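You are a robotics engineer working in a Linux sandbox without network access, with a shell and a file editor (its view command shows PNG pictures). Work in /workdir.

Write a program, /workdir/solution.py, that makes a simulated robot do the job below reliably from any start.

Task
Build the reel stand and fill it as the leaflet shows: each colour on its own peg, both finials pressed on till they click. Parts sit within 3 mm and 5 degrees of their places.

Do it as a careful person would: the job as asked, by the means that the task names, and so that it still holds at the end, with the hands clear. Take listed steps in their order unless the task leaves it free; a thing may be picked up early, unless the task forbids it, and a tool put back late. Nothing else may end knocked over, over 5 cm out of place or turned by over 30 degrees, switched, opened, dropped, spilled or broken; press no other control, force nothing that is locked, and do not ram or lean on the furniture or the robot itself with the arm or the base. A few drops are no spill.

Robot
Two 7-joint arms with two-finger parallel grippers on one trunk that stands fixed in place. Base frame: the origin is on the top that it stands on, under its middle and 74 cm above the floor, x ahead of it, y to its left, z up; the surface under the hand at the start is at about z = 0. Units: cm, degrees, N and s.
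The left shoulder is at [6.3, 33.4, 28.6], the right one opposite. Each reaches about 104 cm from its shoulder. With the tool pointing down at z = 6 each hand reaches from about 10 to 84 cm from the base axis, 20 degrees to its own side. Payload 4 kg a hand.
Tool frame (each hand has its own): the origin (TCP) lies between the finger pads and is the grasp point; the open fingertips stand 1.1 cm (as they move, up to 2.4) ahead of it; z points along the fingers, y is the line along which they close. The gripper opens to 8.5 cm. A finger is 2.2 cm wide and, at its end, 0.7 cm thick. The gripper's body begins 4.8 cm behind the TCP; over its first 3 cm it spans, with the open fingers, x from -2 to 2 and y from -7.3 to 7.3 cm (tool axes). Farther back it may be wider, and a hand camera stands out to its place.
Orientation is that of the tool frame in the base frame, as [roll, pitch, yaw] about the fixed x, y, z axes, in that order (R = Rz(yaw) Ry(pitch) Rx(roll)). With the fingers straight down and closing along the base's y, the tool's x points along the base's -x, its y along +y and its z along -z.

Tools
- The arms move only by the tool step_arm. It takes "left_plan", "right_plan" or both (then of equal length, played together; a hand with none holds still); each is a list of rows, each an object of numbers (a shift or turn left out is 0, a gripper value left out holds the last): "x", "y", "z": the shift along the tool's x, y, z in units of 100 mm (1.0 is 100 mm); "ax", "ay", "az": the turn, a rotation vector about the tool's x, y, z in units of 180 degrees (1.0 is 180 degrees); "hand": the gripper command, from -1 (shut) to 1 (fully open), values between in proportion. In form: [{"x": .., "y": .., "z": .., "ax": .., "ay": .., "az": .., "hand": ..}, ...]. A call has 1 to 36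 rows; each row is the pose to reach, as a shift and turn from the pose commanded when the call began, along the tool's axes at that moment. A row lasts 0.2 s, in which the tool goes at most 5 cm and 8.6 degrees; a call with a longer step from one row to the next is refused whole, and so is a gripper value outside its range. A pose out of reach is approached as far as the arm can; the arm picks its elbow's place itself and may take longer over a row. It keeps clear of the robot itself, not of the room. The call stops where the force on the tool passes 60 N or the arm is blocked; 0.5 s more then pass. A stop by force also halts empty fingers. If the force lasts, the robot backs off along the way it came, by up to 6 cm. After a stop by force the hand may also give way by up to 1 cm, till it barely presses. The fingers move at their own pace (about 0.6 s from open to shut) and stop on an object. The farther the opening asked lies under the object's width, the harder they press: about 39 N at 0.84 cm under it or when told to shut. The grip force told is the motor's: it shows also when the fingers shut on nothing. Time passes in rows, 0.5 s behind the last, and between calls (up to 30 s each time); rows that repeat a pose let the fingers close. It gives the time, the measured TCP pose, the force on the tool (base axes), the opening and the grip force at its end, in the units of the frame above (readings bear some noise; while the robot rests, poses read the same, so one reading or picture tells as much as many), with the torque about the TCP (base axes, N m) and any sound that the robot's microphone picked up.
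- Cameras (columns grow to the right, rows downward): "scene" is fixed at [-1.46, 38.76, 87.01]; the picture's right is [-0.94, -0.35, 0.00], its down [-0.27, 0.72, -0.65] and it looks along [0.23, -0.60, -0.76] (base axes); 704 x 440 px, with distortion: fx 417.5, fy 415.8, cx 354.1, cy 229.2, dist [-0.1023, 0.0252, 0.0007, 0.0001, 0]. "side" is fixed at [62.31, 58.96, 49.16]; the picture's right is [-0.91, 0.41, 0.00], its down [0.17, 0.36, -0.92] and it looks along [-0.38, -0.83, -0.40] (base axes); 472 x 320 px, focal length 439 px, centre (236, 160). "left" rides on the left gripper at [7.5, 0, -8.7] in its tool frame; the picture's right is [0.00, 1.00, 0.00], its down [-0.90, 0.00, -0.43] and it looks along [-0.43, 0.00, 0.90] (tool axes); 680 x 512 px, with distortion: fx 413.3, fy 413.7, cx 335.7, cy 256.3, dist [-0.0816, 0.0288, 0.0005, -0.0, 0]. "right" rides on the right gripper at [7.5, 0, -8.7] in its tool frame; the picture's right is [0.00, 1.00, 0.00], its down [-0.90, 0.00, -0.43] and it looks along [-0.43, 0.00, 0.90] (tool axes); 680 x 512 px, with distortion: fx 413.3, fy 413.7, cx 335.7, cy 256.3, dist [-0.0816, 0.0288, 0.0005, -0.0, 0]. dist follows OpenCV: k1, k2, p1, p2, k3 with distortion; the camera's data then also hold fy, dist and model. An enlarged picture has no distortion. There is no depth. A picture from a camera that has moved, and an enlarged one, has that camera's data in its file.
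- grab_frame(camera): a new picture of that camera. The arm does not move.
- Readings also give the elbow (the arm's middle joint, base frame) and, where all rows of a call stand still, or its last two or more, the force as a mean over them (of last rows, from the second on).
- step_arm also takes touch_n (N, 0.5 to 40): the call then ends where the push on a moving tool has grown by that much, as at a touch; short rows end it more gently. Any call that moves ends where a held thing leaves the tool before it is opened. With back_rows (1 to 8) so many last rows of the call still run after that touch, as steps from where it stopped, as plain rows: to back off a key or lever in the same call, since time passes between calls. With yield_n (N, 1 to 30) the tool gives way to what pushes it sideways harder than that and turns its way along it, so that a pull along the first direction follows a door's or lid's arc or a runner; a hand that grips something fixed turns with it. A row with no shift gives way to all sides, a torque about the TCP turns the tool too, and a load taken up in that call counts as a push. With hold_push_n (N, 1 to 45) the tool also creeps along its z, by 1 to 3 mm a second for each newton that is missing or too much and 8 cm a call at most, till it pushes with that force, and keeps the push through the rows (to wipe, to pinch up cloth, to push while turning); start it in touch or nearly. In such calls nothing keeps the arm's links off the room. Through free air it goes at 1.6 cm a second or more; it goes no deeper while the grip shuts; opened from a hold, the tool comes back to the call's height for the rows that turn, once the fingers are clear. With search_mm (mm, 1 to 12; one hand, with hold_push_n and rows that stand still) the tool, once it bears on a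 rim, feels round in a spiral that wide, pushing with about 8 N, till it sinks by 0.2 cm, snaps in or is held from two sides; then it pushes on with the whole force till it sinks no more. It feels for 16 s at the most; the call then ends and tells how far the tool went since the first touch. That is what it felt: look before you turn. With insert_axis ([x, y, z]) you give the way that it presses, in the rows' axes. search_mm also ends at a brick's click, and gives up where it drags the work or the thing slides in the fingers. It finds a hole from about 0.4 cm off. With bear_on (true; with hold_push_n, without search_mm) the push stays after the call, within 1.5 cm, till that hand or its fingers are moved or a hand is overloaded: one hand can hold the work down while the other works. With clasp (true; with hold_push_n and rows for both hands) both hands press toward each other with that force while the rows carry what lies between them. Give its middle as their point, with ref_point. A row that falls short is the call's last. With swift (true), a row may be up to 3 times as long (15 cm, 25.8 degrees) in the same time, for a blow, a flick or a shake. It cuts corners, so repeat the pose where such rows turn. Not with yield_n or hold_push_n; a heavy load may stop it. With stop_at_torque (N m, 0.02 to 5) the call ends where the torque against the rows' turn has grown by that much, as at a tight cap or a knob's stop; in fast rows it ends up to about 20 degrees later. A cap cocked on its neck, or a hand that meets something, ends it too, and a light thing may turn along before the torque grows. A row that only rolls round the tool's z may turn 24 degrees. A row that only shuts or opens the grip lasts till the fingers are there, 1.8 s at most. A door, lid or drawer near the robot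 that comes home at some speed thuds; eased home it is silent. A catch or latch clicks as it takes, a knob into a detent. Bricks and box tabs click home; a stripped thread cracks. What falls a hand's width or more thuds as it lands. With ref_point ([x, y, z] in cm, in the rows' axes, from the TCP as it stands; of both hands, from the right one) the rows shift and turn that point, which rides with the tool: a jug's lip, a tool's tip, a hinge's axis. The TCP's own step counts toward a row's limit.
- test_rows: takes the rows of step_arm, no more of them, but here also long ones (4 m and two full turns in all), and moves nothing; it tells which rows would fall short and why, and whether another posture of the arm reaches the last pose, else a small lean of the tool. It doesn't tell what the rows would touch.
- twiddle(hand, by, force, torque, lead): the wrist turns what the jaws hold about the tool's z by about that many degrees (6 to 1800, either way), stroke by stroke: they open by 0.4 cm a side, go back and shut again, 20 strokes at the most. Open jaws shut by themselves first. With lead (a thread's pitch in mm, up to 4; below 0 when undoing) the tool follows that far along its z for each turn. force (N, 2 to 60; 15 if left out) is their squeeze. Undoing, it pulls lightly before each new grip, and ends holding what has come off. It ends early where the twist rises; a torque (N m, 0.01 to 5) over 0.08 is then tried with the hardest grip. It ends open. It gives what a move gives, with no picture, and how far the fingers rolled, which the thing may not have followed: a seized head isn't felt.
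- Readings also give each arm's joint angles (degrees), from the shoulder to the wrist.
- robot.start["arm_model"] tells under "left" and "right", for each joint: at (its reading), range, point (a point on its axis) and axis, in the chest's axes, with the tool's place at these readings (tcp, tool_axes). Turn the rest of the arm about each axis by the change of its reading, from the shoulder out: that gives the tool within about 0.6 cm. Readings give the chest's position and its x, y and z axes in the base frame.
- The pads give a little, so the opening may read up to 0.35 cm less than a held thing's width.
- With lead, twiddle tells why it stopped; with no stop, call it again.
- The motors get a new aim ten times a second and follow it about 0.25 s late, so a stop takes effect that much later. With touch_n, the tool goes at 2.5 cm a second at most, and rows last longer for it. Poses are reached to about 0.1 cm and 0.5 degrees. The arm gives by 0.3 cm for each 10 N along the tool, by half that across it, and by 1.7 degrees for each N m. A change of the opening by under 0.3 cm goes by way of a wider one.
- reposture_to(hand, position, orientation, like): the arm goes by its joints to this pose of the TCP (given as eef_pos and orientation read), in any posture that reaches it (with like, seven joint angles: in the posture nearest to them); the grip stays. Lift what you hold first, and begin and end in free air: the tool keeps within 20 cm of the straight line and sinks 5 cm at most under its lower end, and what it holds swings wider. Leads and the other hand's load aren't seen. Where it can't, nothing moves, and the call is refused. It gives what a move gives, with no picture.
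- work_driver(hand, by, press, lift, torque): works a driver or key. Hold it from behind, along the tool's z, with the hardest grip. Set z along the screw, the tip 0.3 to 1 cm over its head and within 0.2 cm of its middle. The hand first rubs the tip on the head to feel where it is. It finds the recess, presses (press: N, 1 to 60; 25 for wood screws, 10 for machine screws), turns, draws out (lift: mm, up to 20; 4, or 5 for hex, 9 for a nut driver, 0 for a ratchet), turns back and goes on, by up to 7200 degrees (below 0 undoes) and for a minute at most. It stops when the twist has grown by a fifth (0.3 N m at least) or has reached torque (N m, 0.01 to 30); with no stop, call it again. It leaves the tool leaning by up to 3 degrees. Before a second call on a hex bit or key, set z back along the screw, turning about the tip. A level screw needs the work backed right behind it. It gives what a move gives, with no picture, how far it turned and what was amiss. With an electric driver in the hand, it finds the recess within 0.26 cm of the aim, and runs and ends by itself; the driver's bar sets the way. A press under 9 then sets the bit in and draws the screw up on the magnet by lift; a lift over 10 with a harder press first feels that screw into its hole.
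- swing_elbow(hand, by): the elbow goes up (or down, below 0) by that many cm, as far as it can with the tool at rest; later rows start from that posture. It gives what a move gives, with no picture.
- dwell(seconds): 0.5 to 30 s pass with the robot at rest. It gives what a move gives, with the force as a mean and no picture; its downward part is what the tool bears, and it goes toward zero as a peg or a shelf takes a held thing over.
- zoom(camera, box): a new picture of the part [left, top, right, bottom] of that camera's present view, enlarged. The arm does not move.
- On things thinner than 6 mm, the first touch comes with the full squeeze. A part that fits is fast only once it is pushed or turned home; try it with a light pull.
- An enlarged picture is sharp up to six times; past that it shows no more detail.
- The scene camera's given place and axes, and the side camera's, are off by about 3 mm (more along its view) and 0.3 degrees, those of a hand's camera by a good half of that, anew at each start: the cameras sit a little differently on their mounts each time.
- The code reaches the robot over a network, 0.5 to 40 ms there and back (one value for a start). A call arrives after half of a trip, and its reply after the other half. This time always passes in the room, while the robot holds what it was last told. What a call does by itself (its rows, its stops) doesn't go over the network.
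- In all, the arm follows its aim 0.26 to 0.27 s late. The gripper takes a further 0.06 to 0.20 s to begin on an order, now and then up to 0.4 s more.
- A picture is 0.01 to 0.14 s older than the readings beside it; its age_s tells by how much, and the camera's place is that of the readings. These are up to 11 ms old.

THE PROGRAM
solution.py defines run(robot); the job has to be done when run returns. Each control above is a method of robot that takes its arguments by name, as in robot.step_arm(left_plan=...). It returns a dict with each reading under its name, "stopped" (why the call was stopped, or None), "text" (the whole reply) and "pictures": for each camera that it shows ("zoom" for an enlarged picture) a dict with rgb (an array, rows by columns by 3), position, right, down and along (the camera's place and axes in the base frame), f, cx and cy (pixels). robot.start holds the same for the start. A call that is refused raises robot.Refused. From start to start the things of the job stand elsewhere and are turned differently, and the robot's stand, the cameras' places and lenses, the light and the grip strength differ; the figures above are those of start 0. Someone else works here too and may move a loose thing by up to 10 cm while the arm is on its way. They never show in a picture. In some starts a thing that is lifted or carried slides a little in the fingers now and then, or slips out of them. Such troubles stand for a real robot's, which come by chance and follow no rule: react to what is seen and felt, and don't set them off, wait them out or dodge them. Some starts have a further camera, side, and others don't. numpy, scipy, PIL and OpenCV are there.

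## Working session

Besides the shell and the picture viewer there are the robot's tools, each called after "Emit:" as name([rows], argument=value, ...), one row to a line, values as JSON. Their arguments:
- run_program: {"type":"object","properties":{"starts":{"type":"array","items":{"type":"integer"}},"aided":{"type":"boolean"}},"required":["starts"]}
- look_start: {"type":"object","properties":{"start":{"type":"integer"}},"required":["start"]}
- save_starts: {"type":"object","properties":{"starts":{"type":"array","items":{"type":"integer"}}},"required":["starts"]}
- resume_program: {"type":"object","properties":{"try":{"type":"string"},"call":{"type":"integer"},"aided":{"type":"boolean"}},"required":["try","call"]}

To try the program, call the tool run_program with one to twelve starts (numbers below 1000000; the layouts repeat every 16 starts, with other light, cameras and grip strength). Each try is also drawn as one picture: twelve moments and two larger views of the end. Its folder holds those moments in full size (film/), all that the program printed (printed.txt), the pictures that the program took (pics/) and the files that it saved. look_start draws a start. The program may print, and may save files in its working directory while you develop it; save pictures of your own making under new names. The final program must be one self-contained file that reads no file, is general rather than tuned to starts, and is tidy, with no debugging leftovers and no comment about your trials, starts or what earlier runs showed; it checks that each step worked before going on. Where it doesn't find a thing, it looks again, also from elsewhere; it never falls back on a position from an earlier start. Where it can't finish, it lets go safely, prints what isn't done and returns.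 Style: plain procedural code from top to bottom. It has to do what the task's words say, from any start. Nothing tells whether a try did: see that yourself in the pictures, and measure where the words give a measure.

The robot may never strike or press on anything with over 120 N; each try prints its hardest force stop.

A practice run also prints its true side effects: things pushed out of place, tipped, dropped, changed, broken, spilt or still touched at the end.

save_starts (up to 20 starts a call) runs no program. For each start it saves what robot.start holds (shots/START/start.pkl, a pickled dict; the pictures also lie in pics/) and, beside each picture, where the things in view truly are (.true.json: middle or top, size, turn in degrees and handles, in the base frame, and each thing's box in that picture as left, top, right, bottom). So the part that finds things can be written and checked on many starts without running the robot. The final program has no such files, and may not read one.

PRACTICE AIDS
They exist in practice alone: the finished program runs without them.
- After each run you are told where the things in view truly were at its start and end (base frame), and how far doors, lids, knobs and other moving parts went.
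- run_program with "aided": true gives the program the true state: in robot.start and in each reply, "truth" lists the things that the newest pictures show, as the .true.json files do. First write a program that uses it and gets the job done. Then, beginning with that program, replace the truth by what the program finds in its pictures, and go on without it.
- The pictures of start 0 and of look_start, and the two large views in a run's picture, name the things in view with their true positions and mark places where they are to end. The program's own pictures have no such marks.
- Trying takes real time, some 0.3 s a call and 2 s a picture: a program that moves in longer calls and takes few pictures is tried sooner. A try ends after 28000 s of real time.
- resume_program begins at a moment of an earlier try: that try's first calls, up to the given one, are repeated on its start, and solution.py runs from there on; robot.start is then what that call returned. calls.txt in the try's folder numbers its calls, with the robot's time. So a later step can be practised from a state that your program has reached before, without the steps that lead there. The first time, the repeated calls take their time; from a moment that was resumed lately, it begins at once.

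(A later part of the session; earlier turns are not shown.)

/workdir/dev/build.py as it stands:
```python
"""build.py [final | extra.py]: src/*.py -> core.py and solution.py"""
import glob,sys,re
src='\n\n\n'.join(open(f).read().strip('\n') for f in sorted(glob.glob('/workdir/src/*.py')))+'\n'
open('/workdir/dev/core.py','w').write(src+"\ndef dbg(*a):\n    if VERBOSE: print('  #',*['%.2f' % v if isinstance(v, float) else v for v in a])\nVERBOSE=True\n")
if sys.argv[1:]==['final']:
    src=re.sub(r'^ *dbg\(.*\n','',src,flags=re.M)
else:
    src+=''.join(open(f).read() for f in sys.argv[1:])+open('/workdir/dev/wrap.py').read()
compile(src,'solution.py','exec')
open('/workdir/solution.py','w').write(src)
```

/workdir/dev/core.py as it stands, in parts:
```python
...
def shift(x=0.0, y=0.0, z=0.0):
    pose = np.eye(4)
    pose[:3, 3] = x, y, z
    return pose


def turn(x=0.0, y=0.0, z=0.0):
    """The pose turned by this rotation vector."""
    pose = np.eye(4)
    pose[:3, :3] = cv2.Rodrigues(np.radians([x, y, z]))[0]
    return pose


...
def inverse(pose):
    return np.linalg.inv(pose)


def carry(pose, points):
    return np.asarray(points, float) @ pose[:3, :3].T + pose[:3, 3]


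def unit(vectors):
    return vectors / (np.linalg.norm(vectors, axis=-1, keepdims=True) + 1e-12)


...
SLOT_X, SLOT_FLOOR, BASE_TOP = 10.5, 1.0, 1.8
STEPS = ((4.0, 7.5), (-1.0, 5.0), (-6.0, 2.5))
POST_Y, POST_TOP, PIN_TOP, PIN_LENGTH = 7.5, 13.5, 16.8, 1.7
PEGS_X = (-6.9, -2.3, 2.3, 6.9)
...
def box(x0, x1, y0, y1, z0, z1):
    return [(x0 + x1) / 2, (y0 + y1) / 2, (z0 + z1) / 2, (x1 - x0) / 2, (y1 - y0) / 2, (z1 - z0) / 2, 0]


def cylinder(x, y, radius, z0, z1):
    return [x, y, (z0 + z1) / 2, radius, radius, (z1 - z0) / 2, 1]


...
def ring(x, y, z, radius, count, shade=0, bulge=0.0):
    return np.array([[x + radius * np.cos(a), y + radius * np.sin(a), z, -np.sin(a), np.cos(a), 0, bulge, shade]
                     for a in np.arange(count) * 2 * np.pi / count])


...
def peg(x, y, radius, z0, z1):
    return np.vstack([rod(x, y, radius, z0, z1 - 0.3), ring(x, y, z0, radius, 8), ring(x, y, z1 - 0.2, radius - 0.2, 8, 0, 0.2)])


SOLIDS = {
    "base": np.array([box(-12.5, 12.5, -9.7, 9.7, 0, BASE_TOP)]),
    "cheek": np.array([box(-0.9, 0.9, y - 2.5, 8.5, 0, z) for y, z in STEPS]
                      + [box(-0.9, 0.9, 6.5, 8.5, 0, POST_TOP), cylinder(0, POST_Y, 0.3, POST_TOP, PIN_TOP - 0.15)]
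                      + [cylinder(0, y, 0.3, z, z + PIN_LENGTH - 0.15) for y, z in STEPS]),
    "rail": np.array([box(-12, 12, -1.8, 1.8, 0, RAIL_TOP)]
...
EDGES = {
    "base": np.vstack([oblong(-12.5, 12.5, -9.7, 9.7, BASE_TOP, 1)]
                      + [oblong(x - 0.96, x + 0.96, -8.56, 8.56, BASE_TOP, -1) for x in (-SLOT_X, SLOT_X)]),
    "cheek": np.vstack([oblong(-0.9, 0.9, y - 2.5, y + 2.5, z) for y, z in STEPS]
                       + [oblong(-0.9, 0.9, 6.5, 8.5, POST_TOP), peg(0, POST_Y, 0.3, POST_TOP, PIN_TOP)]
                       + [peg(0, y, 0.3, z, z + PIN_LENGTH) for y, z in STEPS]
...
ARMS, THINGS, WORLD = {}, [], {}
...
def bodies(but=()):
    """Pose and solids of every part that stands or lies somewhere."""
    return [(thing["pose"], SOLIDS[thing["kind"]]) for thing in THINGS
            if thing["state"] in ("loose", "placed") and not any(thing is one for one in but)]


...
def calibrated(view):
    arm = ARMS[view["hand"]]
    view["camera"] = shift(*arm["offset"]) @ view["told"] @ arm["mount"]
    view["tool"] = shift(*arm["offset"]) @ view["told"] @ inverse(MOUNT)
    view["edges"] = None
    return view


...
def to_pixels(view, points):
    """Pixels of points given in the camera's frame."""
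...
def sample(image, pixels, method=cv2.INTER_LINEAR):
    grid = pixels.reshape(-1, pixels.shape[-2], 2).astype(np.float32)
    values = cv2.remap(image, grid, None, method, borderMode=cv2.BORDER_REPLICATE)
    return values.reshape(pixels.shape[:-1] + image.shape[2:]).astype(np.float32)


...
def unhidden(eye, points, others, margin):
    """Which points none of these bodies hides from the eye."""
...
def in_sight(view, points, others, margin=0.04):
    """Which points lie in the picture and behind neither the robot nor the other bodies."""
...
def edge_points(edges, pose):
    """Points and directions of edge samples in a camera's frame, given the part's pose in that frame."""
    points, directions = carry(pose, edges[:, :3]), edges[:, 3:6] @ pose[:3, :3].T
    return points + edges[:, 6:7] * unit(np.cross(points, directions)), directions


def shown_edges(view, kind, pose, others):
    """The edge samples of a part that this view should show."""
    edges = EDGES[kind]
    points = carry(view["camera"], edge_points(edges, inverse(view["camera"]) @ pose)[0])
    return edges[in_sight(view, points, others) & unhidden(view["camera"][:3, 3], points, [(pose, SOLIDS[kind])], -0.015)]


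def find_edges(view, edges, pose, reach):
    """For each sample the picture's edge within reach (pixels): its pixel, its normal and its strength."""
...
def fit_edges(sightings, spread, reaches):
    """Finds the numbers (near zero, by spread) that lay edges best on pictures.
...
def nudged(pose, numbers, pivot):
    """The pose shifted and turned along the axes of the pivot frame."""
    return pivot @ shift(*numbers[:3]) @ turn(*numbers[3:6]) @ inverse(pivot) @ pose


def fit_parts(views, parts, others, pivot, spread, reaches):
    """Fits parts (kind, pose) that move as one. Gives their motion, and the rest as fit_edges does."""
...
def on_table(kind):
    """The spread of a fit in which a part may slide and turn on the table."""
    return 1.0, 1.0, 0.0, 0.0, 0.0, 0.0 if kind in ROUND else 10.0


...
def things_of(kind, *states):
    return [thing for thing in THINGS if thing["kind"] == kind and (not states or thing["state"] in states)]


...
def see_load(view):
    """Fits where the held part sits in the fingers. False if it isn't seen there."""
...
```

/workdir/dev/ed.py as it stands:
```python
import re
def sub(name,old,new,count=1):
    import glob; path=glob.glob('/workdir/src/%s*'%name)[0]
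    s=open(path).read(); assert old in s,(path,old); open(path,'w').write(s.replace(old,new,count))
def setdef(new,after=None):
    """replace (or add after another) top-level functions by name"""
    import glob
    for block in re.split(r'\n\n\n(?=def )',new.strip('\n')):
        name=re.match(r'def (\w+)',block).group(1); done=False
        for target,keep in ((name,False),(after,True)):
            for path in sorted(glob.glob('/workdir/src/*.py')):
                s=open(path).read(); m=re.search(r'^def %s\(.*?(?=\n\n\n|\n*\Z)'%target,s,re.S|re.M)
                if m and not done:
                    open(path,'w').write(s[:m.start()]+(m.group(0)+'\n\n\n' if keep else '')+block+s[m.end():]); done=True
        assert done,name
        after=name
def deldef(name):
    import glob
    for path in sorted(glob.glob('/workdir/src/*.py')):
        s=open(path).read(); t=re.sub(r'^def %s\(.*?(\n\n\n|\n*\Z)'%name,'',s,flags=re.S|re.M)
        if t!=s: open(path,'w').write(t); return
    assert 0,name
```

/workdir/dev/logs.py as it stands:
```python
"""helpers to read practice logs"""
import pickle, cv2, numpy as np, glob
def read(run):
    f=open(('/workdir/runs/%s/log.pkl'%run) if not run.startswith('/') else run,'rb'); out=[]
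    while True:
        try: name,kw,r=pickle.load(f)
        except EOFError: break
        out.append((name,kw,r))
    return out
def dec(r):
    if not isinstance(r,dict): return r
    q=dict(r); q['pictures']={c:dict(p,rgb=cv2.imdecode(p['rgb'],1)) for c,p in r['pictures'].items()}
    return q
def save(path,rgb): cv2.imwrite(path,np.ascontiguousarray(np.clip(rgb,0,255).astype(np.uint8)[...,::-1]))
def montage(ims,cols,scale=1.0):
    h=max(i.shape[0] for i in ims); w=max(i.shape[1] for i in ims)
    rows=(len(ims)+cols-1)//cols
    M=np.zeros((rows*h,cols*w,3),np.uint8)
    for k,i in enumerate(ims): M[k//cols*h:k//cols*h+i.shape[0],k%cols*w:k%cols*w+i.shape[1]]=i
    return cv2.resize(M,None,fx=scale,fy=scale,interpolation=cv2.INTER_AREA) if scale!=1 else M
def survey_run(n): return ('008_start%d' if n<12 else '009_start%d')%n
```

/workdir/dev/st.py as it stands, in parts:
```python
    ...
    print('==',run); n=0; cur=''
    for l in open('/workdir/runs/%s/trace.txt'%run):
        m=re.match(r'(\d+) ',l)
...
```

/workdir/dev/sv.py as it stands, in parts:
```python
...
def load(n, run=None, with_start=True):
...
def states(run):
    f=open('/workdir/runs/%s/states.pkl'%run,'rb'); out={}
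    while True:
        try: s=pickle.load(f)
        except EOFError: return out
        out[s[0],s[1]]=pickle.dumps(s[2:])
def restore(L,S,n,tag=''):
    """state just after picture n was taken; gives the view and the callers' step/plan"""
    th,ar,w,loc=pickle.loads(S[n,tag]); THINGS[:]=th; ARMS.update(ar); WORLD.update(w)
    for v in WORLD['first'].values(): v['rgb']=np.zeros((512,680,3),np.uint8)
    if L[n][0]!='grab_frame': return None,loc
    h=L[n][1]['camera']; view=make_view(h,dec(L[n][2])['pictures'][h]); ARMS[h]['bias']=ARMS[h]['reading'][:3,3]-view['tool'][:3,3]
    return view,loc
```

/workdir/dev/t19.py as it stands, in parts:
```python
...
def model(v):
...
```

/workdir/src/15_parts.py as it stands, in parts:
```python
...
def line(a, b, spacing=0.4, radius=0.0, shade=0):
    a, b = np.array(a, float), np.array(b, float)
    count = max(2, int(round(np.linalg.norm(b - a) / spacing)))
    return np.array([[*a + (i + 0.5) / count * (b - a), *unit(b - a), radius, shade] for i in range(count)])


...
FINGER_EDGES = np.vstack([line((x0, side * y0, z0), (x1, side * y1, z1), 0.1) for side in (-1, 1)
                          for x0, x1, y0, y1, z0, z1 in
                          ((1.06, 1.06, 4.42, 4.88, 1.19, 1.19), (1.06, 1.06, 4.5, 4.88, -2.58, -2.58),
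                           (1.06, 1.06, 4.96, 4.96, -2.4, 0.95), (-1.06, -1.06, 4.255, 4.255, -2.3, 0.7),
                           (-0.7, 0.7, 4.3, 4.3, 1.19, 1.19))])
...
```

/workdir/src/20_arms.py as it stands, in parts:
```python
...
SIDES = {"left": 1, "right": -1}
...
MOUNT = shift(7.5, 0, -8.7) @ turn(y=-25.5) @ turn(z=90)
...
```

```bash
cd /workdir/dev && cat > shapefit.py <<'E'
from sv import *
import core
core.VERBOSE=False
def L_(a,b,n,r=0,sh=0):
    a,b=np.array(a,float),np.array(b,float); return np.array([[*a+(i+.5)/n*(b-a),*unit(b-a),r,sh] for i in range(n)])
def survey_groups(kind,runs):
    out=[]
    for run in runs:
        L,S=read(run),states(run); first=min(n for n,t in S if t); views=[]
        for n,t in S:
            if not t and n<=first: views.append(restore(L,S,n)[0])
        restore(L,S,first,'step'); views=[calibrated(v) for v in views]
        out+=[[views,t['pose'],bodies([t]),np.zeros(6)] for t in things_of(kind,'loose','placed')]
    return out
def shapefit(P,model,SOL,groups,fixed=(),sp=(1,1,.03,.05,.05,3),show=()):
    names=list(P); p0=np.array([P[k] for k in names],float); v=p0.copy(); sp=np.array(sp); SP=np.array([1e-4 if k in fixed else .3 for k in names])
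    def M(v):
        G=model(dict(zip(names,v))); return np.vstack(list(G.values())),np.concatenate([[k]*len(g) for k,g in G.items()])
    for reach in (3,3,2,2,2):
        E,lab=M(v); dE=[M(v+1e-3*np.eye(len(v))[i])[0] for i in range(len(v))]
        H=np.diag(SP**-2.); g=(v-p0)/SP**2; blocks=[]; R={}
        for views,p,oth,x in groups:
            rs,ws,Jss,Jps=[],[],[],[]
            for view in views:
                B=inverse(view['camera']); pose=nudged(p,x,p); pts=carry(view['camera'],edge_points(E,B@pose)[0])
                ok=in_sight(view,pts,oth)&unhidden(view['camera'][:3,3],pts,[(pose,SOL)],0)
                if not ok.any(): continue
                a,nn,s=find_edges(view,E[ok],B@pose,reach)
                f=lambda E,x:((to_pixels(view,edge_points(E[ok],B@nudged(p,x,p))[0])-a)*nn).sum(1)
                r=f(E,x); rs.append(r); ws.append(np.clip((s-.3)/.8,0,1)/(1+(r/.8)**2)**1.5)
                Jss.append(np.stack([(f(e,x)-r)/1e-3 for e in dE],1)); Jps.append(np.stack([(f(E,x+1e-3*np.eye(6)[i])-r)/1e-3 for i in range(6)],1))
                for l,ri,si in zip(lab[ok],r,s): R.setdefault(l,[]).append((ri,si))
            if not rs: continue
            r,w,Js,Jp=map(np.concatenate,(rs,ws,Jss,Jps))
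            A=np.linalg.inv(Jp.T@(Jp*w[:,None])+np.diag(sp**-2.)); C=Js.T@(Jp*w[:,None]); gp=Jp.T@(w*r)+x/sp**2
            H+=Js.T@(Js*w[:,None])-C@A@C.T; g+=Js.T@(w*r)-C@A@gp; blocks.append((A,C,gp,x))
        dv=-np.linalg.solve(H,g); v+=dv
        for A,C,gp,x in blocks: x-=A@(gp+C.T@dv)
    print(' '.join('%s=%.2f'%(k,a) for k,a in zip(names,v) if k not in fixed))
    for l,r in R.items():
        if l.startswith(tuple(show)):
            r=np.array(r); k=r[:,1]>.6; print(l,len(r),int(100*(k&(np.abs(r[:,0])<1)).mean()),np.percentile(r[k,0],[25,50,75]) if k.any() else '',end=' | ')
    print('\n',np.array([x for *_,x in groups]).mean(0))
RUNS=['013_start%d'%n for n in (0,4,7,10,13)]
E
cat > t20.py <<'E'
from shapefit import *
P=dict(y0=-8.5,y1=-3.5,y2=1.5,y3=6.5,y4=8.5,z0=2.6,z1=5.1,z2=7.6,z3=13.5,p0=-6,p1=-1,p2=4,p3=7.5,l=1.6,t3=16.8,r=.3,rt=.2,c=.18,w=.9)
def cheek(q):
    G={}; w=q['w']
    for i in range(4):
        a,b,z,p=q['y%d'%i],q['y%d'%(i+1)],q['z%d'%i],q['p%d'%i]; top=q['t3'] if i==3 else z+q['l']
        G['front%d'%i]=L_((-.7,a,z),(.7,a,z),8); G['back%d'%i]=L_((.7,b,z),(-.7,b,z),8)
        G['side%d'%i]=np.vstack([L_((w,a,z),(w,b,z),10),L_((-w,b,z),(-w,a,z),10)])
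        G['up%d'%i]=np.vstack([L_((s*w,a,q['z%d'%(i-1)] if i else 1),(s*w,a,z),8) for s in(-1,1)])
        G['foot%d'%i]=ring(0,p,z,q['r'],12); G['tip%d'%i]=ring(0,p,top,q['rt'],8)
        G['rod%d'%i]=np.vstack([L_((0,p,z),(0,p,top-q['c']),6,s*q['r']) for s in(-1,1)])
    G['up4']=np.vstack([L_((s*w,q['y4'],1),(s*w,q['y4'],13.5),16) for s in(-1,1)])
    return G
SOL=np.array([box(-0.85, 0.85, y - 2.4, 8.4, 0, z) for y, z in STEPS]+[box(-.85,.85,6.6,8.4,0,13.2)]+[cylinder(0,y,.26,z,z+l-.2) for y,z,l in((4,7.5,1.7),(-1,5,1.7),(-6,2.5,1.7),(7.5,13.3,3.5))])
shapefit(P,cheek,SOL,survey_groups('cheek',RUNS),fixed=('r','rt','c'))
def bar(q):
    x,y,z=q['x'],q['y'],q['z']
    return dict(end=np.vstack([L_((x,-.7,z),(x,.7,z),8),L_((-x,.7,z),(-x,-.7,z),8)]),side=np.vstack([L_((-11.8,-y,z),(11.8,-y,z),30),L_((11.8,y,z),(-11.8,y,z),30)]),
      hole=np.vstack([ring(s*q['h'],0,z,q['r'],16,-1) for s in(-1,1)]),up=np.vstack([L_((s*x,t*y,.3),(s*x,t*y,z),6) for s in(-1,1) for t in(-1,1)]),
      low=np.vstack([L_((-11.8,-y,q['z0']),(11.8,-y,q['z0']),30),L_((11.8,y,q['z0']),(-11.8,y,q['z0']),30)]))
shapefit(dict(x=12,y=.9,z=2.2,h=10.5,r=.38,z0=0),bar,np.array([box(-11.9,11.9,-.83,.83,-.2,2.0)]),survey_groups('bar',RUNS),show=('',))
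def rail(q):
    G=bar(q); G['foot']=np.vstack([ring(x*q['s'],0,q['z'],q['pr'],8) for x in PEGS_X]); G['tip']=np.vstack([ring(x*q['s'],0,q['t'],.17,8) for x in PEGS_X]); G['rod']=np.vstack([L_((x*q['s'],0,1.3),(x*q['s'],0,4.1),8,s*q['pr']) for x in PEGS_X for s in (-1,1)]); return G
shapefit(dict(x=12,y=1.8,z=1.2,h=10.5,r=.38,z0=0,s=1,pr=.275,t=4.4),rail,np.array([box(-11.9,11.9,-1.73,1.73,-.2,1.1)]+[cylinder(x,0,.23,1,4.25) for x in PEGS_X]),survey_groups('rail',RUNS),show=('',))
E
python3 t20.py
```

```text
y0=-8.48 y1=-3.48 y2=1.51 y3=6.52 y4=8.47 z0=2.58 z1=5.07 z2=7.61 z3=13.53 p0=-6.02 p1=-1.01 p2=4.00 p3=7.50 l=1.59 t3=16.82 w=0.86

 [-0.02  0.    0.   -0.01 -0.02 -0.14]
x=12.00 y=0.89 z=2.20 h=10.50 r=0.31 z0=0.08
end 526 99 [-0.17 -0.02  0.21] | side 2183 98 [-0.18  0.01  0.18] | hole 1082 99 [-0.23 -0.02  0.19] | up 654 87 [-0.32  0.02  0.33] | low 1118 91 [-0.26 -0.01  0.23] | 
 [-0.01  0.    0.    0.    0.01  0.01]
x=11.99 y=1.80 z=1.19 h=10.50 r=0.30 z0=0.11 s=1.00 pr=0.25 t=4.41
end 1168 99 [-0.12  0.01  0.15] | side 4474 99 [-0.16  0.02  0.17] | hole 2373 99 [-0.23 -0.03  0.18] | up 1501 71 [-0.46  0.02  0.51] | low 2602 92 [-0.2   0.03  0.24] | foot 1526 99 [-0.52 -0.34 -0.14] | tip 2337 78 [-0.37 -0.04  0.43] | rod 4783 95 [-0.15  0.03  0.21] | 
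 [-0.  0.  0.  0. -0. -0.]
```

```bash
cd /workdir/dev && python3 - <<'E'
from ed import *
sub('15','STEPS = ((4.0, 7.5), (-1.0, 5.0), (-6.0, 2.5))','STEPS = ((4.0, 7.6), (-1.0, 5.1), (-6.0, 2.6))')
sub('15','7.5, 13.5, 16.8, 1.7','7.5, 13.55, 16.8, 1.6')
sub('15','ring(x, y, z1 - 0.2, radius - 0.2, 8, 0, 0.2)','ring(x, y, z1, radius - 0.1, 8)')
E
python3 build.py; cat > t21.py <<'E'
"""in-hand fit at first sight against the grasp-time pose"""
from sv import *
import core,sys
core.VERBOSE=False
for run in ['013_start%d'%n for n in (0,2,4,7,10,13)]:
    L,S=read(run),states(run); last=None
    for n,tag in S:
        if tag: continue
        th,ar,w,loc=pickle.loads(S[n,tag])
        if 'plan' not in loc or loc['plan'] is None or loc['step']['kind'] not in sys.argv[1:]: continue
        v,loc=restore(L,S,n); t=ARMS[v['hand']]['holds']
        if t is None: last=v; continue
        if last is None: continue
        k=t['kind']; m,d,sh,c=fit_parts([last],[(k,t['pose'])],bodies(),t['pose'],on_table(k),(.4,.2,.1,.05))
        sp=loc['plan']['take_spin']; t['in_hand']=old=t['in_hand']@inverse(t['pose']@sp)@m@t['pose']@sp; last=None
        core.dbg=lambda *a: print(run[9:],n,k,loc['plan']['key'][1],'%.2f'%sh,*['%.2f'%x if isinstance(x,float) else x for x in a[1:]])
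        see_load(v)
E
python3 t21.py cheek rail bar
```

```text
0 73 cheek 9 0.87 [ 0.11 -0.05  0.11] [ 0.08  0.97 -0.07] [0.02 0.02 0.16] 0.91 207 0
0 106 cheek 1 0.88 [-0.03  0.07  0.04] [-0.24 -0.07  0.2 ] [0.01 0.01 0.17] 0.92 153 0
0 136 rail 2 0.97 [-0.11  0.   -0.01] [ 0.14 -0.13  0.01] [0.   0.01 0.11] 0.93 194 0
0 176 rail 2 0.96 [ 0.01  0.   -0.05] [ 0.12 -0.13  0.08] [0.   0.01 0.1 ] 0.95 196 0
0 202 rail 0 0.96 [-0.03 -0.01  0.03] [0.16 0.17 0.06] [0.   0.01 0.12] 0.96 181 0
2 104 cheek 0 0.78 [ 0.01 -0.02  0.05] [ 0.11  0.52 -0.22] [0.01 0.01 0.16] 0.90 144 0
2 132 cheek 0 0.80 [ 0.06 -0.05  0.04] [ 0.06  0.9  -0.17] [0.01 0.02 0.17] 0.89 144 0
2 180 rail 2 0.96 [-0.04 -0.06 -0.01] [ 0.05 -0.08 -0.1 ] [0.01 0.01 0.09] 0.88 186 0
2 208 rail 2 0.90 [0.08 0.01 0.33] [-0.18  2.44  0.11] [0.01 0.01 0.04] 0.93 215 0
2 240 rail 0 0.88 [ 0.02 -0.01 -0.03] [ 0.23  0.03 -0.07] [0.01 0.02 0.19] 0.74 165 5
4 64 cheek 5 0.87 [-0.2   0.04  0.2 ] [-0.16 -1.34 -0.1 ] [0.01 0.01 0.15] 0.91 164 0
4 112 cheek 22 0.83 [-0.36  0.    0.56] [-0.02 -2.38 -0.08] [0.01 0.02 0.19] 0.91 176 0
4 243 rail 0 0.96 [-0.02 -0.01 -0.02] [-0.04 -0.41 -0.09] [0.01 0.01 0.12] 0.92 167 0
4 309 rail 3 0.89 [-0.12 -0.02  0.39] [-0.12  2.89 -0.03] [0.01 0.02 0.14] 0.79 150 0
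7 108 cheek 4 0.83 [-0.07 -0.06  0.16] [ 0.03 -0.14  0.03] [0.   0.01 0.16] 0.85 154 0
7 161 cheek 5 0.80 [-0.25 -0.06  0.1 ] [ 0.14 -1.54 -0.06] [0.01 0.01 0.17] 0.82 171 0
7 251 rail 0 0.91 [ 0.02 -0.02  0.03] [ 0.16  0.13 -0.04] [0.01 0.01 0.12] 0.82 161 0
7 346 rail 0 0.89 [ 0.03 -0.02 -0.05] [ 0.24 -0.01 -0.05] [0.01 0.01 0.11] 0.85 161 0
7 386 rail 5 0.91 [-0.01 -0.03  0.1 ] [ 0.07 -0.23 -0.18] [0.01 0.01 0.04] 0.87 204 0
7 437 rail 2 0.93 [ 0.   -0.01 -0.02] [ 0.23 -0.32 -0.15] [0.01 0.01 0.11] 0.90 182 0
10 66 cheek 0 0.89 [0.01 0.01 0.04] [-0.02  0.98 -0.18] [0.01 0.01 0.16] 0.97 142 0
10 94 cheek 0 0.89 [ 0.02 -0.02  0.01] [ 0.24  1.05 -0.06] [0.01 0.01 0.15] 0.90 142 0
10 127 rail 0 0.96 [-0.06  0.02 -0.01] [-0.06 -0.27 -0.02] [0.01 0.01 0.1 ] 0.97 165 0
10 155 rail 2 0.93 [-0.07  0.03  0.08] [-0.06 -0.2  -0.02] [0.01 0.01 0.07] 0.93 192 0
13 73 cheek 0 0.86 [0.15 0.01 0.1 ] [-0.21  3.25 -0.25] [0.01 0.01 0.14] 0.85 152 0
13 102 cheek 0 0.88 [0.06 0.03 0.05] [-0.07  1.12  0.05] [0.01 0.02 0.17] 0.93 144 0
13 131 rail 0 0.92 [-0.05 -0.    0.11] [-0.01  0.19 -0.07] [0.01 0.01 0.14] 0.90 171 0
13 157 rail 0 0.95 [-0.05 -0.02  0.03] [ 0.08 -0.33 -0.15] [0.01 0.01 0.12] 0.90 171 0
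13 197 rail 5 0.94 [ 0.15 -0.    0.33] [-0.    3.75 -0.03] [0.   0.01 0.03] 0.94 205 0
13 604 bar 0 0.91 [-0.01 -0.    0.02] [ 0.   -0.14  0.11] [0.02 0.08 0.9 ] 0.97 51 0
```

```bash
cd /workdir && for r in runs/01[0-3]*; do grep -B1 -H "left the tool" $r/trace.txt | sed -e 's/runs\///; s/\/trace.txt//; s/J\[[^]]*\]//; s/F\[[^]]*\]//; s/; the commanded pose[^"]*//' | cut -c1-250; done; cd dev; python3 - <<'E'
from logs import *
import glob
for run in sorted(glob.glob('/workdir/runs/01[23]*')):
    L=read(run+'/log.pkl')
    for k,(nm,kw,r) in enumerate(L):
        if isinstance(r,dict) and 'left the tool' in r['text']: print(run[-10:],k,nm,len(kw.get('left_plan') or kw.get('right_plan') or []),r.get('heard'),L[k+1][2].get('heard'))
E
```

```text
011_start0-   # load [ 0.05 -0.   -0.  ] [0.19 1.33 0.01] [0.04 0.   0.02 0.07 0.05 0.04] 0.99 141
011_start0:246 t451 glide/follow/call r p[26.86, -7.96, 4.13]  w0.01 g31  stopped in row 7 (right hand): the held thing left the tool
012_start0-543 t971 set_opening/follow/call r p[46.72, -30.38, 2.69]  w1.79 g39   
012_start0:544 t973 glide/follow/call r p[46.77, -30.38, 10.48]  w0.01 g22  stopped in row 8 (right hand): the held thing left the tool
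013_start0-259 t427 glide/follow/call r p[51.87, -50.85, 9.4]  w2.89 g39   
013_start0:260 t429 travel/follow/call r p[51.94, -50.81, 20.73]  w0.00 g29  stopped in row 8 (right hand): the held thing left the tool
--
013_start0-557 t888 glide/follow/call r p[14.22, -43.18, 9.78]  w2.85 g38   
013_start0:558 t890 travel/follow/call r p[29.56, -36.33, 15.58]  w0.00 g32  stopped in row 11 (right hand): the held thing left the tool
013_start13-376 t592 glide/follow/call l p[53.1, -28.41, 9.74]  w2.84 g22   
013_start13:377 t595 travel/follow/call l p[52.52, -28.03, 25.73]  w0.00 g18  stopped in row 12 (left hand): the held thing left the tool
013_start2-156 t296 glide/follow/call r p[30.28, 25.08, 7.65]  w3.57 g41   ['hardest press of base, trunk or arm so far: 46 N', 'stops so far: 6']
013_start2:157 t298 travel/follow/call r p[30.16, 25.24, 21.59]  w0.00 g33  stopped in row 9 (right hand): the held thing left the tool
013_start4-195 t320 glide/follow/call r p[38.83, -15.81, 7.52]  w3.60 g24   
013_start4:196 t323 travel/follow/call r p[34.32, -32.05, 13.18]  w0.00 g19  stopped in row 12 (right hand): the held thing left the tool
012_start0 544 step_arm 8 None None
013_start0 260 step_arm 26 None None
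013_start0 558 step_arm 15 None None
13_start13 377 step_arm 35 thud None
013_start2 157 step_arm 28 None None
013_start4 196 step_arm 15 None None
```

```bash
cd /workdir/dev && cat > t22.py <<'E'
"""in-hand residuals per edge group at the grasp-time pose"""
from shapefit import *
import core,sys
q=dict(y0=-8.5,y1=-3.5,y2=1.5,y3=6.5,y4=8.5,z0=2.6,z1=5.1,z2=7.6,z3=13.55,p0=-6,p1=-1,p2=4,p3=7.5)
G={}
for i in range(4):
    a,b,z,p=q['y%d'%i],q['y%d'%(i+1)],q['z%d'%i],q['p%d'%i]; top=16.8 if i==3 else z+1.6
    G['fr%d'%i]=L_((-.6,a,z),(.6,a,z),8)
    G['ft%d'%i]=L_((-.03,p-.3,z),(.03,p-.3,z),2); G['fb%d'%i]=L_((-.03,p+.3,z),(.03,p+.3,z),2)
    G['tf%d'%i]=L_((-.03,p-.2,top),(.03,p-.2,top),2);G['tb%d'%i]=L_((-.03,p+.2,top),(.03,p+.2,top),2)
    G['bk%d'%i]=L_((-.6,b,z),(.6,b,z),8)
    G['sd%d'%i]=np.vstack([L_((.9,a,z),(.9,b,z),10),L_((-.9,b,z),(-.9,a,z),10)])
out=[]
for run in ['013_start%d'%n for n in (0,2,4,7,10,13)]:
    L,S=read(run),states(run); last=None
    for n,tag in S:
        if tag or n>200: continue
        th,ar,w,loc=pickle.loads(S[n,tag])
        if 'plan' not in loc or loc['plan'] is None or loc['step']['kind']!='cheek': continue
        v,loc=restore(L,S,n); t=ARMS[v['hand']]['holds']
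        if t is None: last=v; continue
        if last is None: continue
        out.append((run,n,loc['plan']['key'][1],last,v,t['pose'],t['in_hand'],bodies()))
        k=t['kind']; m,d,sh,c=fit_parts([last],[(k,t['pose'])],bodies(),t['pose'],on_table(k),(.4,.2,.1,.05))
        p=v['tool']@t['in_hand']@inverse(t['pose'])@m@t['pose']; last=None; s=''
        SOLIDS['g']=SOLIDS[k]
        for name,g in G.items():
            EDGES['g']=g; e=shown_edges(v,'g',p,[]); P=inverse(v['camera'])@p
            if len(e):
                a,nn,st=find_edges(v,e,P,4.0); pt=edge_points(e,P)[0]
                s+=' %s %.1f%s'%(name,np.median(((a-to_pixels(v,pt))*nn).sum(1)),'' if np.median(st)>.8 else '?')
        print(run[9:],n,loc['plan']['key'][1],s)
pickle.dump(out,open('/tmp/inhand.pkl','wb'))
E
python3 t22.py
```

```text
0 73 9  fb1 -2.2 tf1 0.3 tb1 1.7 bk1 -3.6 sd1 0.4 fr2 -0.3 ft2 2.5 tf2 -0.4 tb2 -0.6 bk2 -2.1? sd2 -0.4 fr3 -1.5 ft3 0.8? tf3 1.8 tb3 0.5 bk3 -1.1
0 106 1  fr0 0.9 ft0 0.6 tf0 -1.6 tb0 0.4 bk0 -0.6? sd0 1.0 fr1 -0.1 ft1 -0.5? tf1 1.8 tb1 -0.6? bk1 0.2? sd1 0.5 fr2 2.3
2 104 0  fr0 0.4 ft0 0.8 tf0 -0.3? tb0 1.0 bk0 -1.3 sd0 0.8 fr1 1.3 ft1 0.8 tf1 3.2 tb1 1.7 bk1 -0.8 sd1 -0.5
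2 132 0  fr0 -1.2 ft0 -0.9 tf0 -2.1? tb0 -2.6 bk0 -1.3 sd0 1.6 fr1 0.8 ft1 1.2 tf1 2.4 tb1 0.7 bk1 -0.9? sd1 0.4
4 64 5  tb0 -1.7 bk0 -3.1 sd0 0.6 fr1 1.2 ft1 -0.9 tf1 -2.2 tb1 -1.9 bk1 0.1? sd1 1.6 fr2 -0.0 ft2 -0.7 tf2 -1.8 tb2 -1.1 bk2 0.2 sd2 1.8
4 112 22  bk1 3.0 sd1 1.0 fr2 2.8 ft2 1.5 tf2 0.1 tb2 -0.9 bk2 1.0 sd2 0.8 fr3 -2.0 ft3 -1.5 tf3 1.9 tb3 1.8 bk3 -1.0
7 108 4  ft0 -0.7 tf0 -2.2 tb0 -2.2 bk0 0.1? sd0 -0.3 fr1 -0.6? ft1 -0.8? tf1 -1.3 tb1 -2.3 bk1 -1.5 sd1 0.2 fr2 -2.5
7 161 5  bk0 -2.9 sd0 1.7 fr1 2.7 ft1 0.4? tf1 2.6 tb1 1.1 bk1 1.7? sd1 1.3 fr2 1.6 ft2 3.0 tf2 2.8 tb2 3.8 bk2 3.6 sd2 0.5
10 66 0  fr0 1.4 ft0 1.3 tf0 2.6 tb0 0.3 bk0 -0.1 sd0 0.6 fr1 0.5 ft1 1.7 tf1 3.5 tb1 2.1 bk1 0.2 sd1 0.7
10 94 0  fr0 1.0 ft0 1.1 tf0 0.7 tb0 0.6 bk0 0.3 sd0 0.6 fr1 1.4 ft1 2.8 tf1 2.1? tb1 3.0 bk1 1.0 sd1 0.6
13 73 0  fr0 -0.9 ft0 -0.7 tf0 0.3? tb0 4.3 bk0 -0.9 sd0 0.7 fr1 1.0? ft1 4.3 tf1 0.2? tb1 -1.8? bk1 -1.7 sd1 0.3
13 102 0  fr0 -0.4 ft0 -0.2 tf0 1.0? tb0 -1.2 bk0 -1.0 sd0 0.6 fr1 2.5 ft1 1.5 tf1 2.8 tb1 1.1 bk1 1.1 sd1 0.1
```

```bash
cd /workdir/dev && cat > t23.py <<'E'
import shapefit as sf
from shapefit import *
src=open('t20.py').read()
exec('\n'.join(l for l in src.split('\n') if not l.startswith('shapefit(')))
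def mk(g):
  def find_edges(view, edges, pose, reach):
    points, directions = edge_points(edges, pose)
    pixels = to_pixels(view, points)
    along = unit(to_pixels(view, points + 0.01 * directions) - pixels)
    normals = np.c_[along[:, 1], -along[:, 0]]
    steps = np.arange(-np.ceil(reach) - 1.5, np.ceil(reach) + 1.6, 0.5)
    grid = pixels[:, None] + steps[None, :, None] * normals[:, None]
    profile = 20/g*((sum(sample(view["rgb"], grid + side * along[:, None], cv2.INTER_CUBIC)
                          for side in (-1.5, -0.5, 0.5, 1.5)) / 4 + 10)/100)**g
    slope, steps = profile[:, 3:] - profile[:, :-3], steps[3:] - 0.75
    strength = np.linalg.norm(slope, axis=2) * (edges[:, 7:8] * slope.sum(2) >= 0)
    before, peak, after = strength[:, :-2], strength[:, 1:-1], strength[:, 2:]
    merit = np.minimum(peak, 2.5) * ((peak >= before) & (peak > after)) / (1 + (steps[1:-1] / reach) ** 2)
    rows, best = np.arange(len(edges)), merit.argmax(1)
    before, peak, after = before[rows, best], peak[rows, best], after[rows, best]
    offsets = steps[1:-1][best] + 0.25 * np.clip((after - before) / (2 * peak - before - after + 1e-6), -1, 1)
    return pixels + offsets[:, None] * normals, normals, np.where(merit[rows, best] > 0, peak, 0)
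  return find_edges
for run in RUNS[:4]:
  gc,gr=survey_groups('cheek',[run]),survey_groups('rail',[run])
  for g in (.5,1,2):
    sf.find_edges=mk(g); print(run,g,end=' ')
    shapefit(P,cheek,SOL,gc,fixed=[k for k in P if k not in('w','r','z3')])
    Q=dict(x=12,y=1.8,z=1.2,h=10.5,r=.35,z0=0,s=1,pr=.275,t=4.4)
    shapefit(Q,rail,np.array([box(-11.9,11.9,-1.73,1.73,-.2,1.1)]+[cylinder(x,0,.23,1,4.25) for x in PEGS_X]),gr,fixed=[k for k in Q if k not in('y','r','pr','z0')])
E
python3 t23.py | grep -v '^ \[' | tr '\n' ' ' | sed 's/013_/\n/g'
```

```text
start0 0.5 z3=13.52 r=0.29 w=0.89  y=1.80 r=0.31 z0=0.10 pr=0.26  
start0 1 z3=13.52 r=0.28 w=0.89  y=1.79 r=0.33 z0=0.06 pr=0.27  
start0 2 z3=13.53 r=0.28 w=0.89  y=1.78 r=0.36 z0=-0.01 pr=0.28  
start4 0.5 z3=13.56 r=0.29 w=0.87  y=1.81 r=0.28 z0=0.12 pr=0.25  
start4 1 z3=13.56 r=0.29 w=0.87  y=1.80 r=0.30 z0=0.07 pr=0.26  
start4 2 z3=13.56 r=0.29 w=0.86  y=1.78 r=0.34 z0=-0.01 pr=0.28  
start7 0.5 z3=13.52 r=0.29 w=0.86  y=1.82 r=0.28 z0=0.16 pr=0.25  
start7 1 z3=13.52 r=0.29 w=0.86  y=1.81 r=0.31 z0=0.11 pr=0.26  
start7 2 z3=13.53 r=0.28 w=0.85  y=1.79 r=0.35 z0=0.00 pr=0.28  
start10 0.5 z3=13.54 r=0.29 w=0.88  y=1.80 r=0.31 z0=0.11 pr=0.25  
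start10 1 z3=13.54 r=0.29 w=0.87  y=1.79 r=0.33 z0=0.06 pr=0.26  
start10 2 z3=13.54 r=0.30 w=0.88  y=1.78 r=0.36 z0=0.00 pr=0.27  
```

```bash
cd /workdir/dev && wc -l t1[0-6].py; grep -l -i "finger" t1[0-6].py; cat t13.py | head -60
```

```text
  30 t10.py
   5 t11.py
  16 t12.py
  31 t13.py
  18 t14.py
  18 t15.py
   8 t16.py
 126 total
t12.py
from sv import *
from scipy.optimize import least_squares
run='012_start0'
V=all_views(run); L=read(run)
for h,(o,m) in pickle.load(open('/tmp/cal_%s.pkl'%run,'rb')).items(): ARMS[h].update(offset=o,mount=m)
def model(p):
    return [ring(0,0,4.3,p[0],40,1,0.14),ring(0,0,4.4,p[1],24,-1),ring(0,0,4.4,p[2],16,1),ring(0,0,4.4,p[3],20,-1),ring(0,0,0.2,p[4],32,-1),ring(0,0,0.1,p[0],24,0,0.14),rod(0,0,p[5],0.5,3.9)]
D=[]
for v in V:
    calibrated(v)
    if 2.7<v['opening']<2.9:
        tr=[t for t in L[v['call']][2]['truth'] if np.linalg.norm(np.array(t['centre'])-v['tool'][:3,3])<4 and 'reel' in t['name']]
        if tr and v['call'] not in (151,155,162,166,174,178): D.append((v,shift(*tr[0]['centre'])@shift(z=-2.2)))
p=np.array([1.33,1.37,0.54,0.41,1.39,1.39])
for it in range(3):
    EDGES['reel']=np.vstack(model(p)); out=[]; R=[[] for _ in model(p)]
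    for v,q in D:
        m,d,sh,c=fit_parts([v],[('reel',q)],[],q@shift(z=3),(0.3,0.3,0.002 if it<2 else 0.3,2,2,0),(0.3,0.2,0.1,0.05)); out.append([*(m@q-q)[:3,3],*turn_of(m)[:2],sh,c])
        for k,g in enumerate(model(p)):
            EDGES['g']=g; SOLIDS['g']=SOLIDS['reel']; e=shown_edges(v,'g',m@q,[])
            if len(e):
                P=inverse(v['camera'])@m@q; a,nn,s=find_edges(v,e,P,2.0); pt=edge_points(e,P)[0]
                R[k]+=list((((a-to_pixels(v,pt))*nn).sum(1)*pt[:,2]/413*(np.sign(e[:,6]) if k==6 else 1))[s>0.8])
    print([('%.3f'%np.median(r),len(r)) for r in R]); out=np.array(out); print(out.mean(0),out.std(0))
    if it==0: p=p-np.array([np.median(R[k]) for k in (0,1,2,3,4,6)]); print(p.round(3).tolist())
print(out[:,2])
ims=[]
for v in V:
    if 2.1<v['opening']<2.25:
        c=(project(v,carry(v['tool'],[0,0,1.4]))).astype(int); ims.append(cv2.resize(v['rgb'][c[1]-90:c[1]+80,c[0]-70:c[0]+70],None,fx=3,fy=3,interpolation=cv2.INTER_CUBIC)); print(v['call'],v['tool'][:3,3],v['tool'][:3,2])
save('/workdir/view/p.png',montage(ims[:4],4))
```

```bash
cd /workdir/dev && python3 - <<'E'
from ed import *
setdef('''
def find_edges(view, edges, pose, reach):
    """For each sample the picture's edge within reach (pixels): its pixel, its normal and its strength."""
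    points, directions = edge_points(edges, pose)
    pixels = to_pixels(view, points)
    along = unit(to_pixels(view, points + 0.01 * directions) - pixels)
    normals = np.c_[along[:, 1], -along[:, 0]]
    steps = np.arange(-np.ceil(reach) - 1.5, np.ceil(reach) + 1.6, 0.5)
    grid = pixels[:, None] + steps[None, :, None] * normals[:, None]
    profile = sum(sample(view["rgb"], grid + side * along[:, None], cv2.INTER_CUBIC)
                  for side in (-1.5, -0.5, 0.5, 1.5)) / 4 + 10
    # An edge lies where the light itself changes fastest; its strength is judged as the eye would.
    slope, contrast = (profile[:, 3:] ** power - profile[:, :-3] ** power for power in (2.2, 0.5))
    slope, steps = np.linalg.norm(slope, axis=2) * (edges[:, 7:8] * slope.sum(2) >= 0), steps[4:-1] - 0.75
    before, peak, after = slope[:, :-2], slope[:, 1:-1], slope[:, 2:]
    strength = np.linalg.norm(contrast[:, 1:-1], axis=2) * (peak >= before) * (peak > after)
    rows, best = np.arange(len(edges)), (np.minimum(strength, 2.5) / (1 + (steps / reach) ** 2)).argmax(1)
    before, peak, after = before[rows, best], peak[rows, best], after[rows, best]
    offsets = steps[best] + 0.25 * np.clip((after - before) / (2 * peak - before - after + 1e-6), -1, 1)
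    return pixels + offsets[:, None] * normals, normals, strength[rows, best]
''')
E
python3 build.py; cat > t24.py <<'E'
from shapefit import *
lines=((1.06, 1.06, 4.42, 4.88, 1.19, 1.19), (1.06, 1.06, 4.5, 4.88, -2.58, -2.58),(1.06, 1.06, 4.96, 4.96, -2.4, 0.95), (-1.06, -1.06, 4.255, 4.255, -2.3, 0.7),(-0.7, 0.7, 4.3, 4.3, 1.19, 1.19))
ax=(2,2,1,1,1); A=[]
for run in RUNS+['013_start2']:
    L,S=read(run),states(run); first=min(n for n,t in S if t); views=[restore(L,S,n)[0] for n,t in S if not t and n<=first]
    restore(L,S,first,'step')
    for h in SIDES:
        R=[[] for _ in lines]; P=inverse(MOUNT@ARMS[h]['mount'])
        for v in views:
            if v['hand']!=h: continue
            for k,(x0,x1,y0,y1,z0,z1) in enumerate(lines):
                for s in(-1,1):
                    e=line((x0,s*y0,z0),(x1,s*y1,z1),.1); a,nn,st=find_edges(v,e,P,2.5)
                    f=lambda e:((to_pixels(v,edge_points(e,P)[0])-a)*nn).sum(1)
                    e2=e.copy(); e2[:,ax[k]]+=.01*(s if ax[k]==1 else 1); R[k]+=list((-.01*f(e)/(f(e2)-f(e)))[st>.7])
        A.append([np.median(r) for r in R]); print(run,h,np.round(A[-1],3).tolist(),np.round([np.std(r) for r in R],3).tolist())
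print(np.mean(A,0).round(3).tolist())
E
python3 t24.py
```

```text
013_start0 left [-0.01, 0.007, -0.01, -0.013, -0.014] [0.068, 0.006, 0.014, 0.003, 0.005]
013_start0 right [-0.006, -0.002, -0.005, -0.01, -0.012] [0.035, 0.005, 0.013, 0.006, 0.004]
013_start4 left [0.071, 0.009, -0.015, -0.015, -0.018] [0.07, 0.002, 0.017, 0.01, 0.003]
013_start4 right [-0.043, 0.003, -0.005, -0.011, -0.014] [0.093, 0.016, 0.008, 0.006, 0.005]
013_start7 left [nan, 0.011, -0.014, -0.014, -0.018] [nan, 0.004, 0.017, 0.007, 0.005]
013_start7 right [-0.104, 0.006, -0.014, -0.017, -0.019] [0.116, 0.006, 0.013, 0.006, 0.004]
013_start10 left [-0.067, 0.007, -0.007, -0.011, -0.011] [0.07, 0.004, 0.01, 0.004, 0.004]
013_start10 right [0.048, 0.003, -0.006, -0.011, -0.012] [0.072, 0.006, 0.009, 0.006, 0.005]
013_start13 left [0.018, 0.003, -0.007, -0.01, -0.011] [0.014, 0.006, 0.013, 0.007, 0.009]
013_start13 right [-0.014, 0.007, -0.009, -0.013, -0.018] [0.127, 0.015, 0.01, 0.003, 0.004]
013_start2 left [0.009, 0.001, -0.005, -0.009, -0.011] [0.069, 0.005, 0.013, 0.003, 0.003]
013_start2 right [-0.073, 0.008, -0.017, -0.019, -0.021] [0.102, 0.002, 0.013, 0.01, 0.009]
[nan, 0.005, -0.009, -0.013, -0.015]
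numpy/_core/fromnumeric.py:3860: RuntimeWarning: Mean of empty slice.
  return _methods._mean(a, axis=axis, dtype=dtype,
numpy/_core/_methods.py:144: RuntimeWarning: invalid value encountered in scalar divide
  ret = ret.dtype.type(ret / rcount)
numpy/_core/_methods.py:222: RuntimeWarning: Degrees of freedom <= 0 for slice
  ret = _var(a, axis=axis, dtype=dtype, out=out, ddof=ddof,
numpy/_core/_methods.py:180: RuntimeWarning: invalid value encountered in divide
  arrmean = um.true_divide(arrmean, div, out=arrmean,
numpy/_core/_methods.py:214: RuntimeWarning: invalid value encountered in scalar divide
  ret = ret.dtype.type(ret / rcount)
```

```bash
cd /workdir/dev && cat > t25.py <<'E'
from shapefit import *
ims=[]
for run in ('013_start7','013_start0'):
    L,S=read(run),states(run); first=min(n for n,t in S if t); views=[restore(L,S,n)[0] for n,t in S if not t and n<=first]
    restore(L,S,first,'step'); v=[v for v in views if v['hand']=='left'][1]
    P=inverse(MOUNT@ARMS['left']['mount']); px=to_pixels(v,edge_points(FINGER_EDGES,P)[0]); a,nn,st=find_edges(v,FINGER_EDGES,P,2.5)
    im=cv2.resize((255*(v['rgb']/255.)**.6).astype(np.uint8),None,fx=4,fy=4,interpolation=cv2.INTER_CUBIC)
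    for p,c in((px,(0,255,255)),(a,(255,0,0))):
        for u,w in (p+.5)*4-.5: cv2.circle(im,(int(round(u)),int(round(w))),1,c,-1)
    ims.append(im[4*290:4*512,4*60:4*240])
save('/workdir/view/p.png',np.hstack(ims))
E
python3 t25.py
```

```text
(no output)
```

View /workdir/view/p.png

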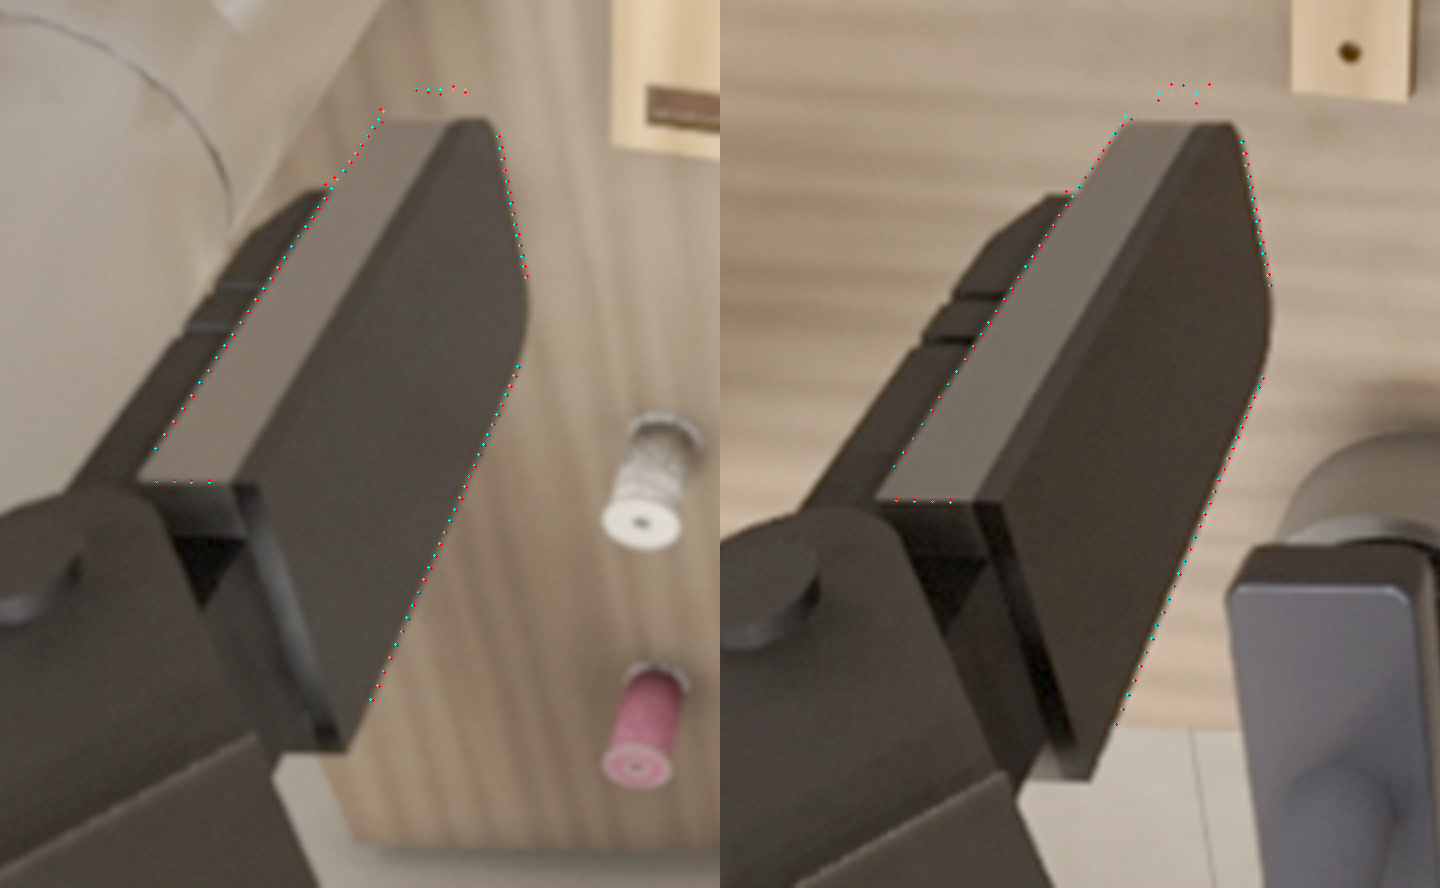

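```bash
cd /workdir/dev && cat > t24.py <<'E'
from shapefit import *
lines=np.array(((1.06, 1.06, 4.42, 4.88, .82, .82), (1.06, 1.06, 4.5, 4.88, -2.575, -2.575),(1.06, 1.06, 4.95, 4.95, -2.4, 0.7), (-1.06, -1.06, 4.242, 4.242, -2.3, 0.6),(-0.7, 0.7, 4.285, 4.285, 1.19, 1.19)))
ax=(2,2,1,1,1)
VV=[[v for v in load(n)[0] if v['hand']==h] for n in range(16) for h in SIDES]
for it in range(3):
    A=[];M=[]
    E=np.vstack([line((x0,s*y0,z0),(x1,s*y1,z1),.1) for s in(-1,1) for x0,x1,y0,y1,z0,z1 in lines])
    for views in VV:
        pl=lambda n:inverse(MOUNT@shift(*n[:3])@turn(*n[3:]))
        nums,d,sh,c=fit_edges([(v,E,pl) for v in views],(.15,.15,.25,.2,.2,.2),(.4,.25,.15,.08,.05)); P=pl(nums); M.append([*nums,sh])
        R=[[] for _ in lines]
        for v in views:
            for k,(x0,x1,y0,y1,z0,z1) in enumerate(lines):
                for s in(-1,1):
                    e=line((x0,s*y0,z0),(x1,s*y1,z1),.1); a,nn,st=find_edges(v,e,P,2.5)
                    f=lambda e:((to_pixels(v,edge_points(e,P)[0])-a)*nn).sum(1)
                    e2=e.copy(); e2[:,ax[k]]+=.01*(s if ax[k]==1 else 1); R[k]+=list((-.01*f(e)/(f(e2)-f(e)))[st>.7])
        A.append([np.median(r) for r in R])
    m=np.mean(A,0); print(m.round(3).tolist(),np.std(A,0).round(3).tolist(),'\n',np.mean(M,0).round(3).tolist(),np.std(M,0).round(3).tolist(),np.min(M,0)[-1])
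    for k in range(5): lines[k,2*ax[k]:2*ax[k]+2]+=m[k]
print(lines.round(3).tolist())
E
python3 t24.py
```

```text
[0.014, -0.001, -0.0, -0.001, 0.002] [0.005, 0.002, 0.001, 0.001, 0.001] 
 [-0.021, -0.008, -0.04, -0.063, 0.053, -0.011, 0.985] [0.107, 0.092, 0.18, 0.099, 0.081, 0.095, 0.005] 0.9740522503852844
[0.002, -0.001, 0.0, 0.0, -0.001] [0.005, 0.002, 0.001, 0.001, 0.001] 
 [-0.02, -0.002, -0.042, -0.029, 0.05, -0.008, 0.985] [0.106, 0.093, 0.18, 0.105, 0.082, 0.095, 0.005] 0.9766709804534912
[0.001, -0.0, -0.0, 0.0, -0.0] [0.005, 0.002, 0.001, 0.001, 0.001] 
 [-0.02, 0.001, -0.042, -0.008, 0.05, -0.008, 0.985] [0.106, 0.093, 0.18, 0.105, 0.082, 0.095, 0.005] 0.9754972457885742
[[1.06, 1.06, 4.42, 4.88, 0.838, 0.838], [1.06, 1.06, 4.5, 4.88, -2.577, -2.577], [1.06, 1.06, 4.95, 4.95, -2.4, 0.7], [-1.06, -1.06, 4.241, 4.241, -2.3, 0.6], [-0.7, 0.7, 4.286, 4.286, 1.19, 1.19]]
```

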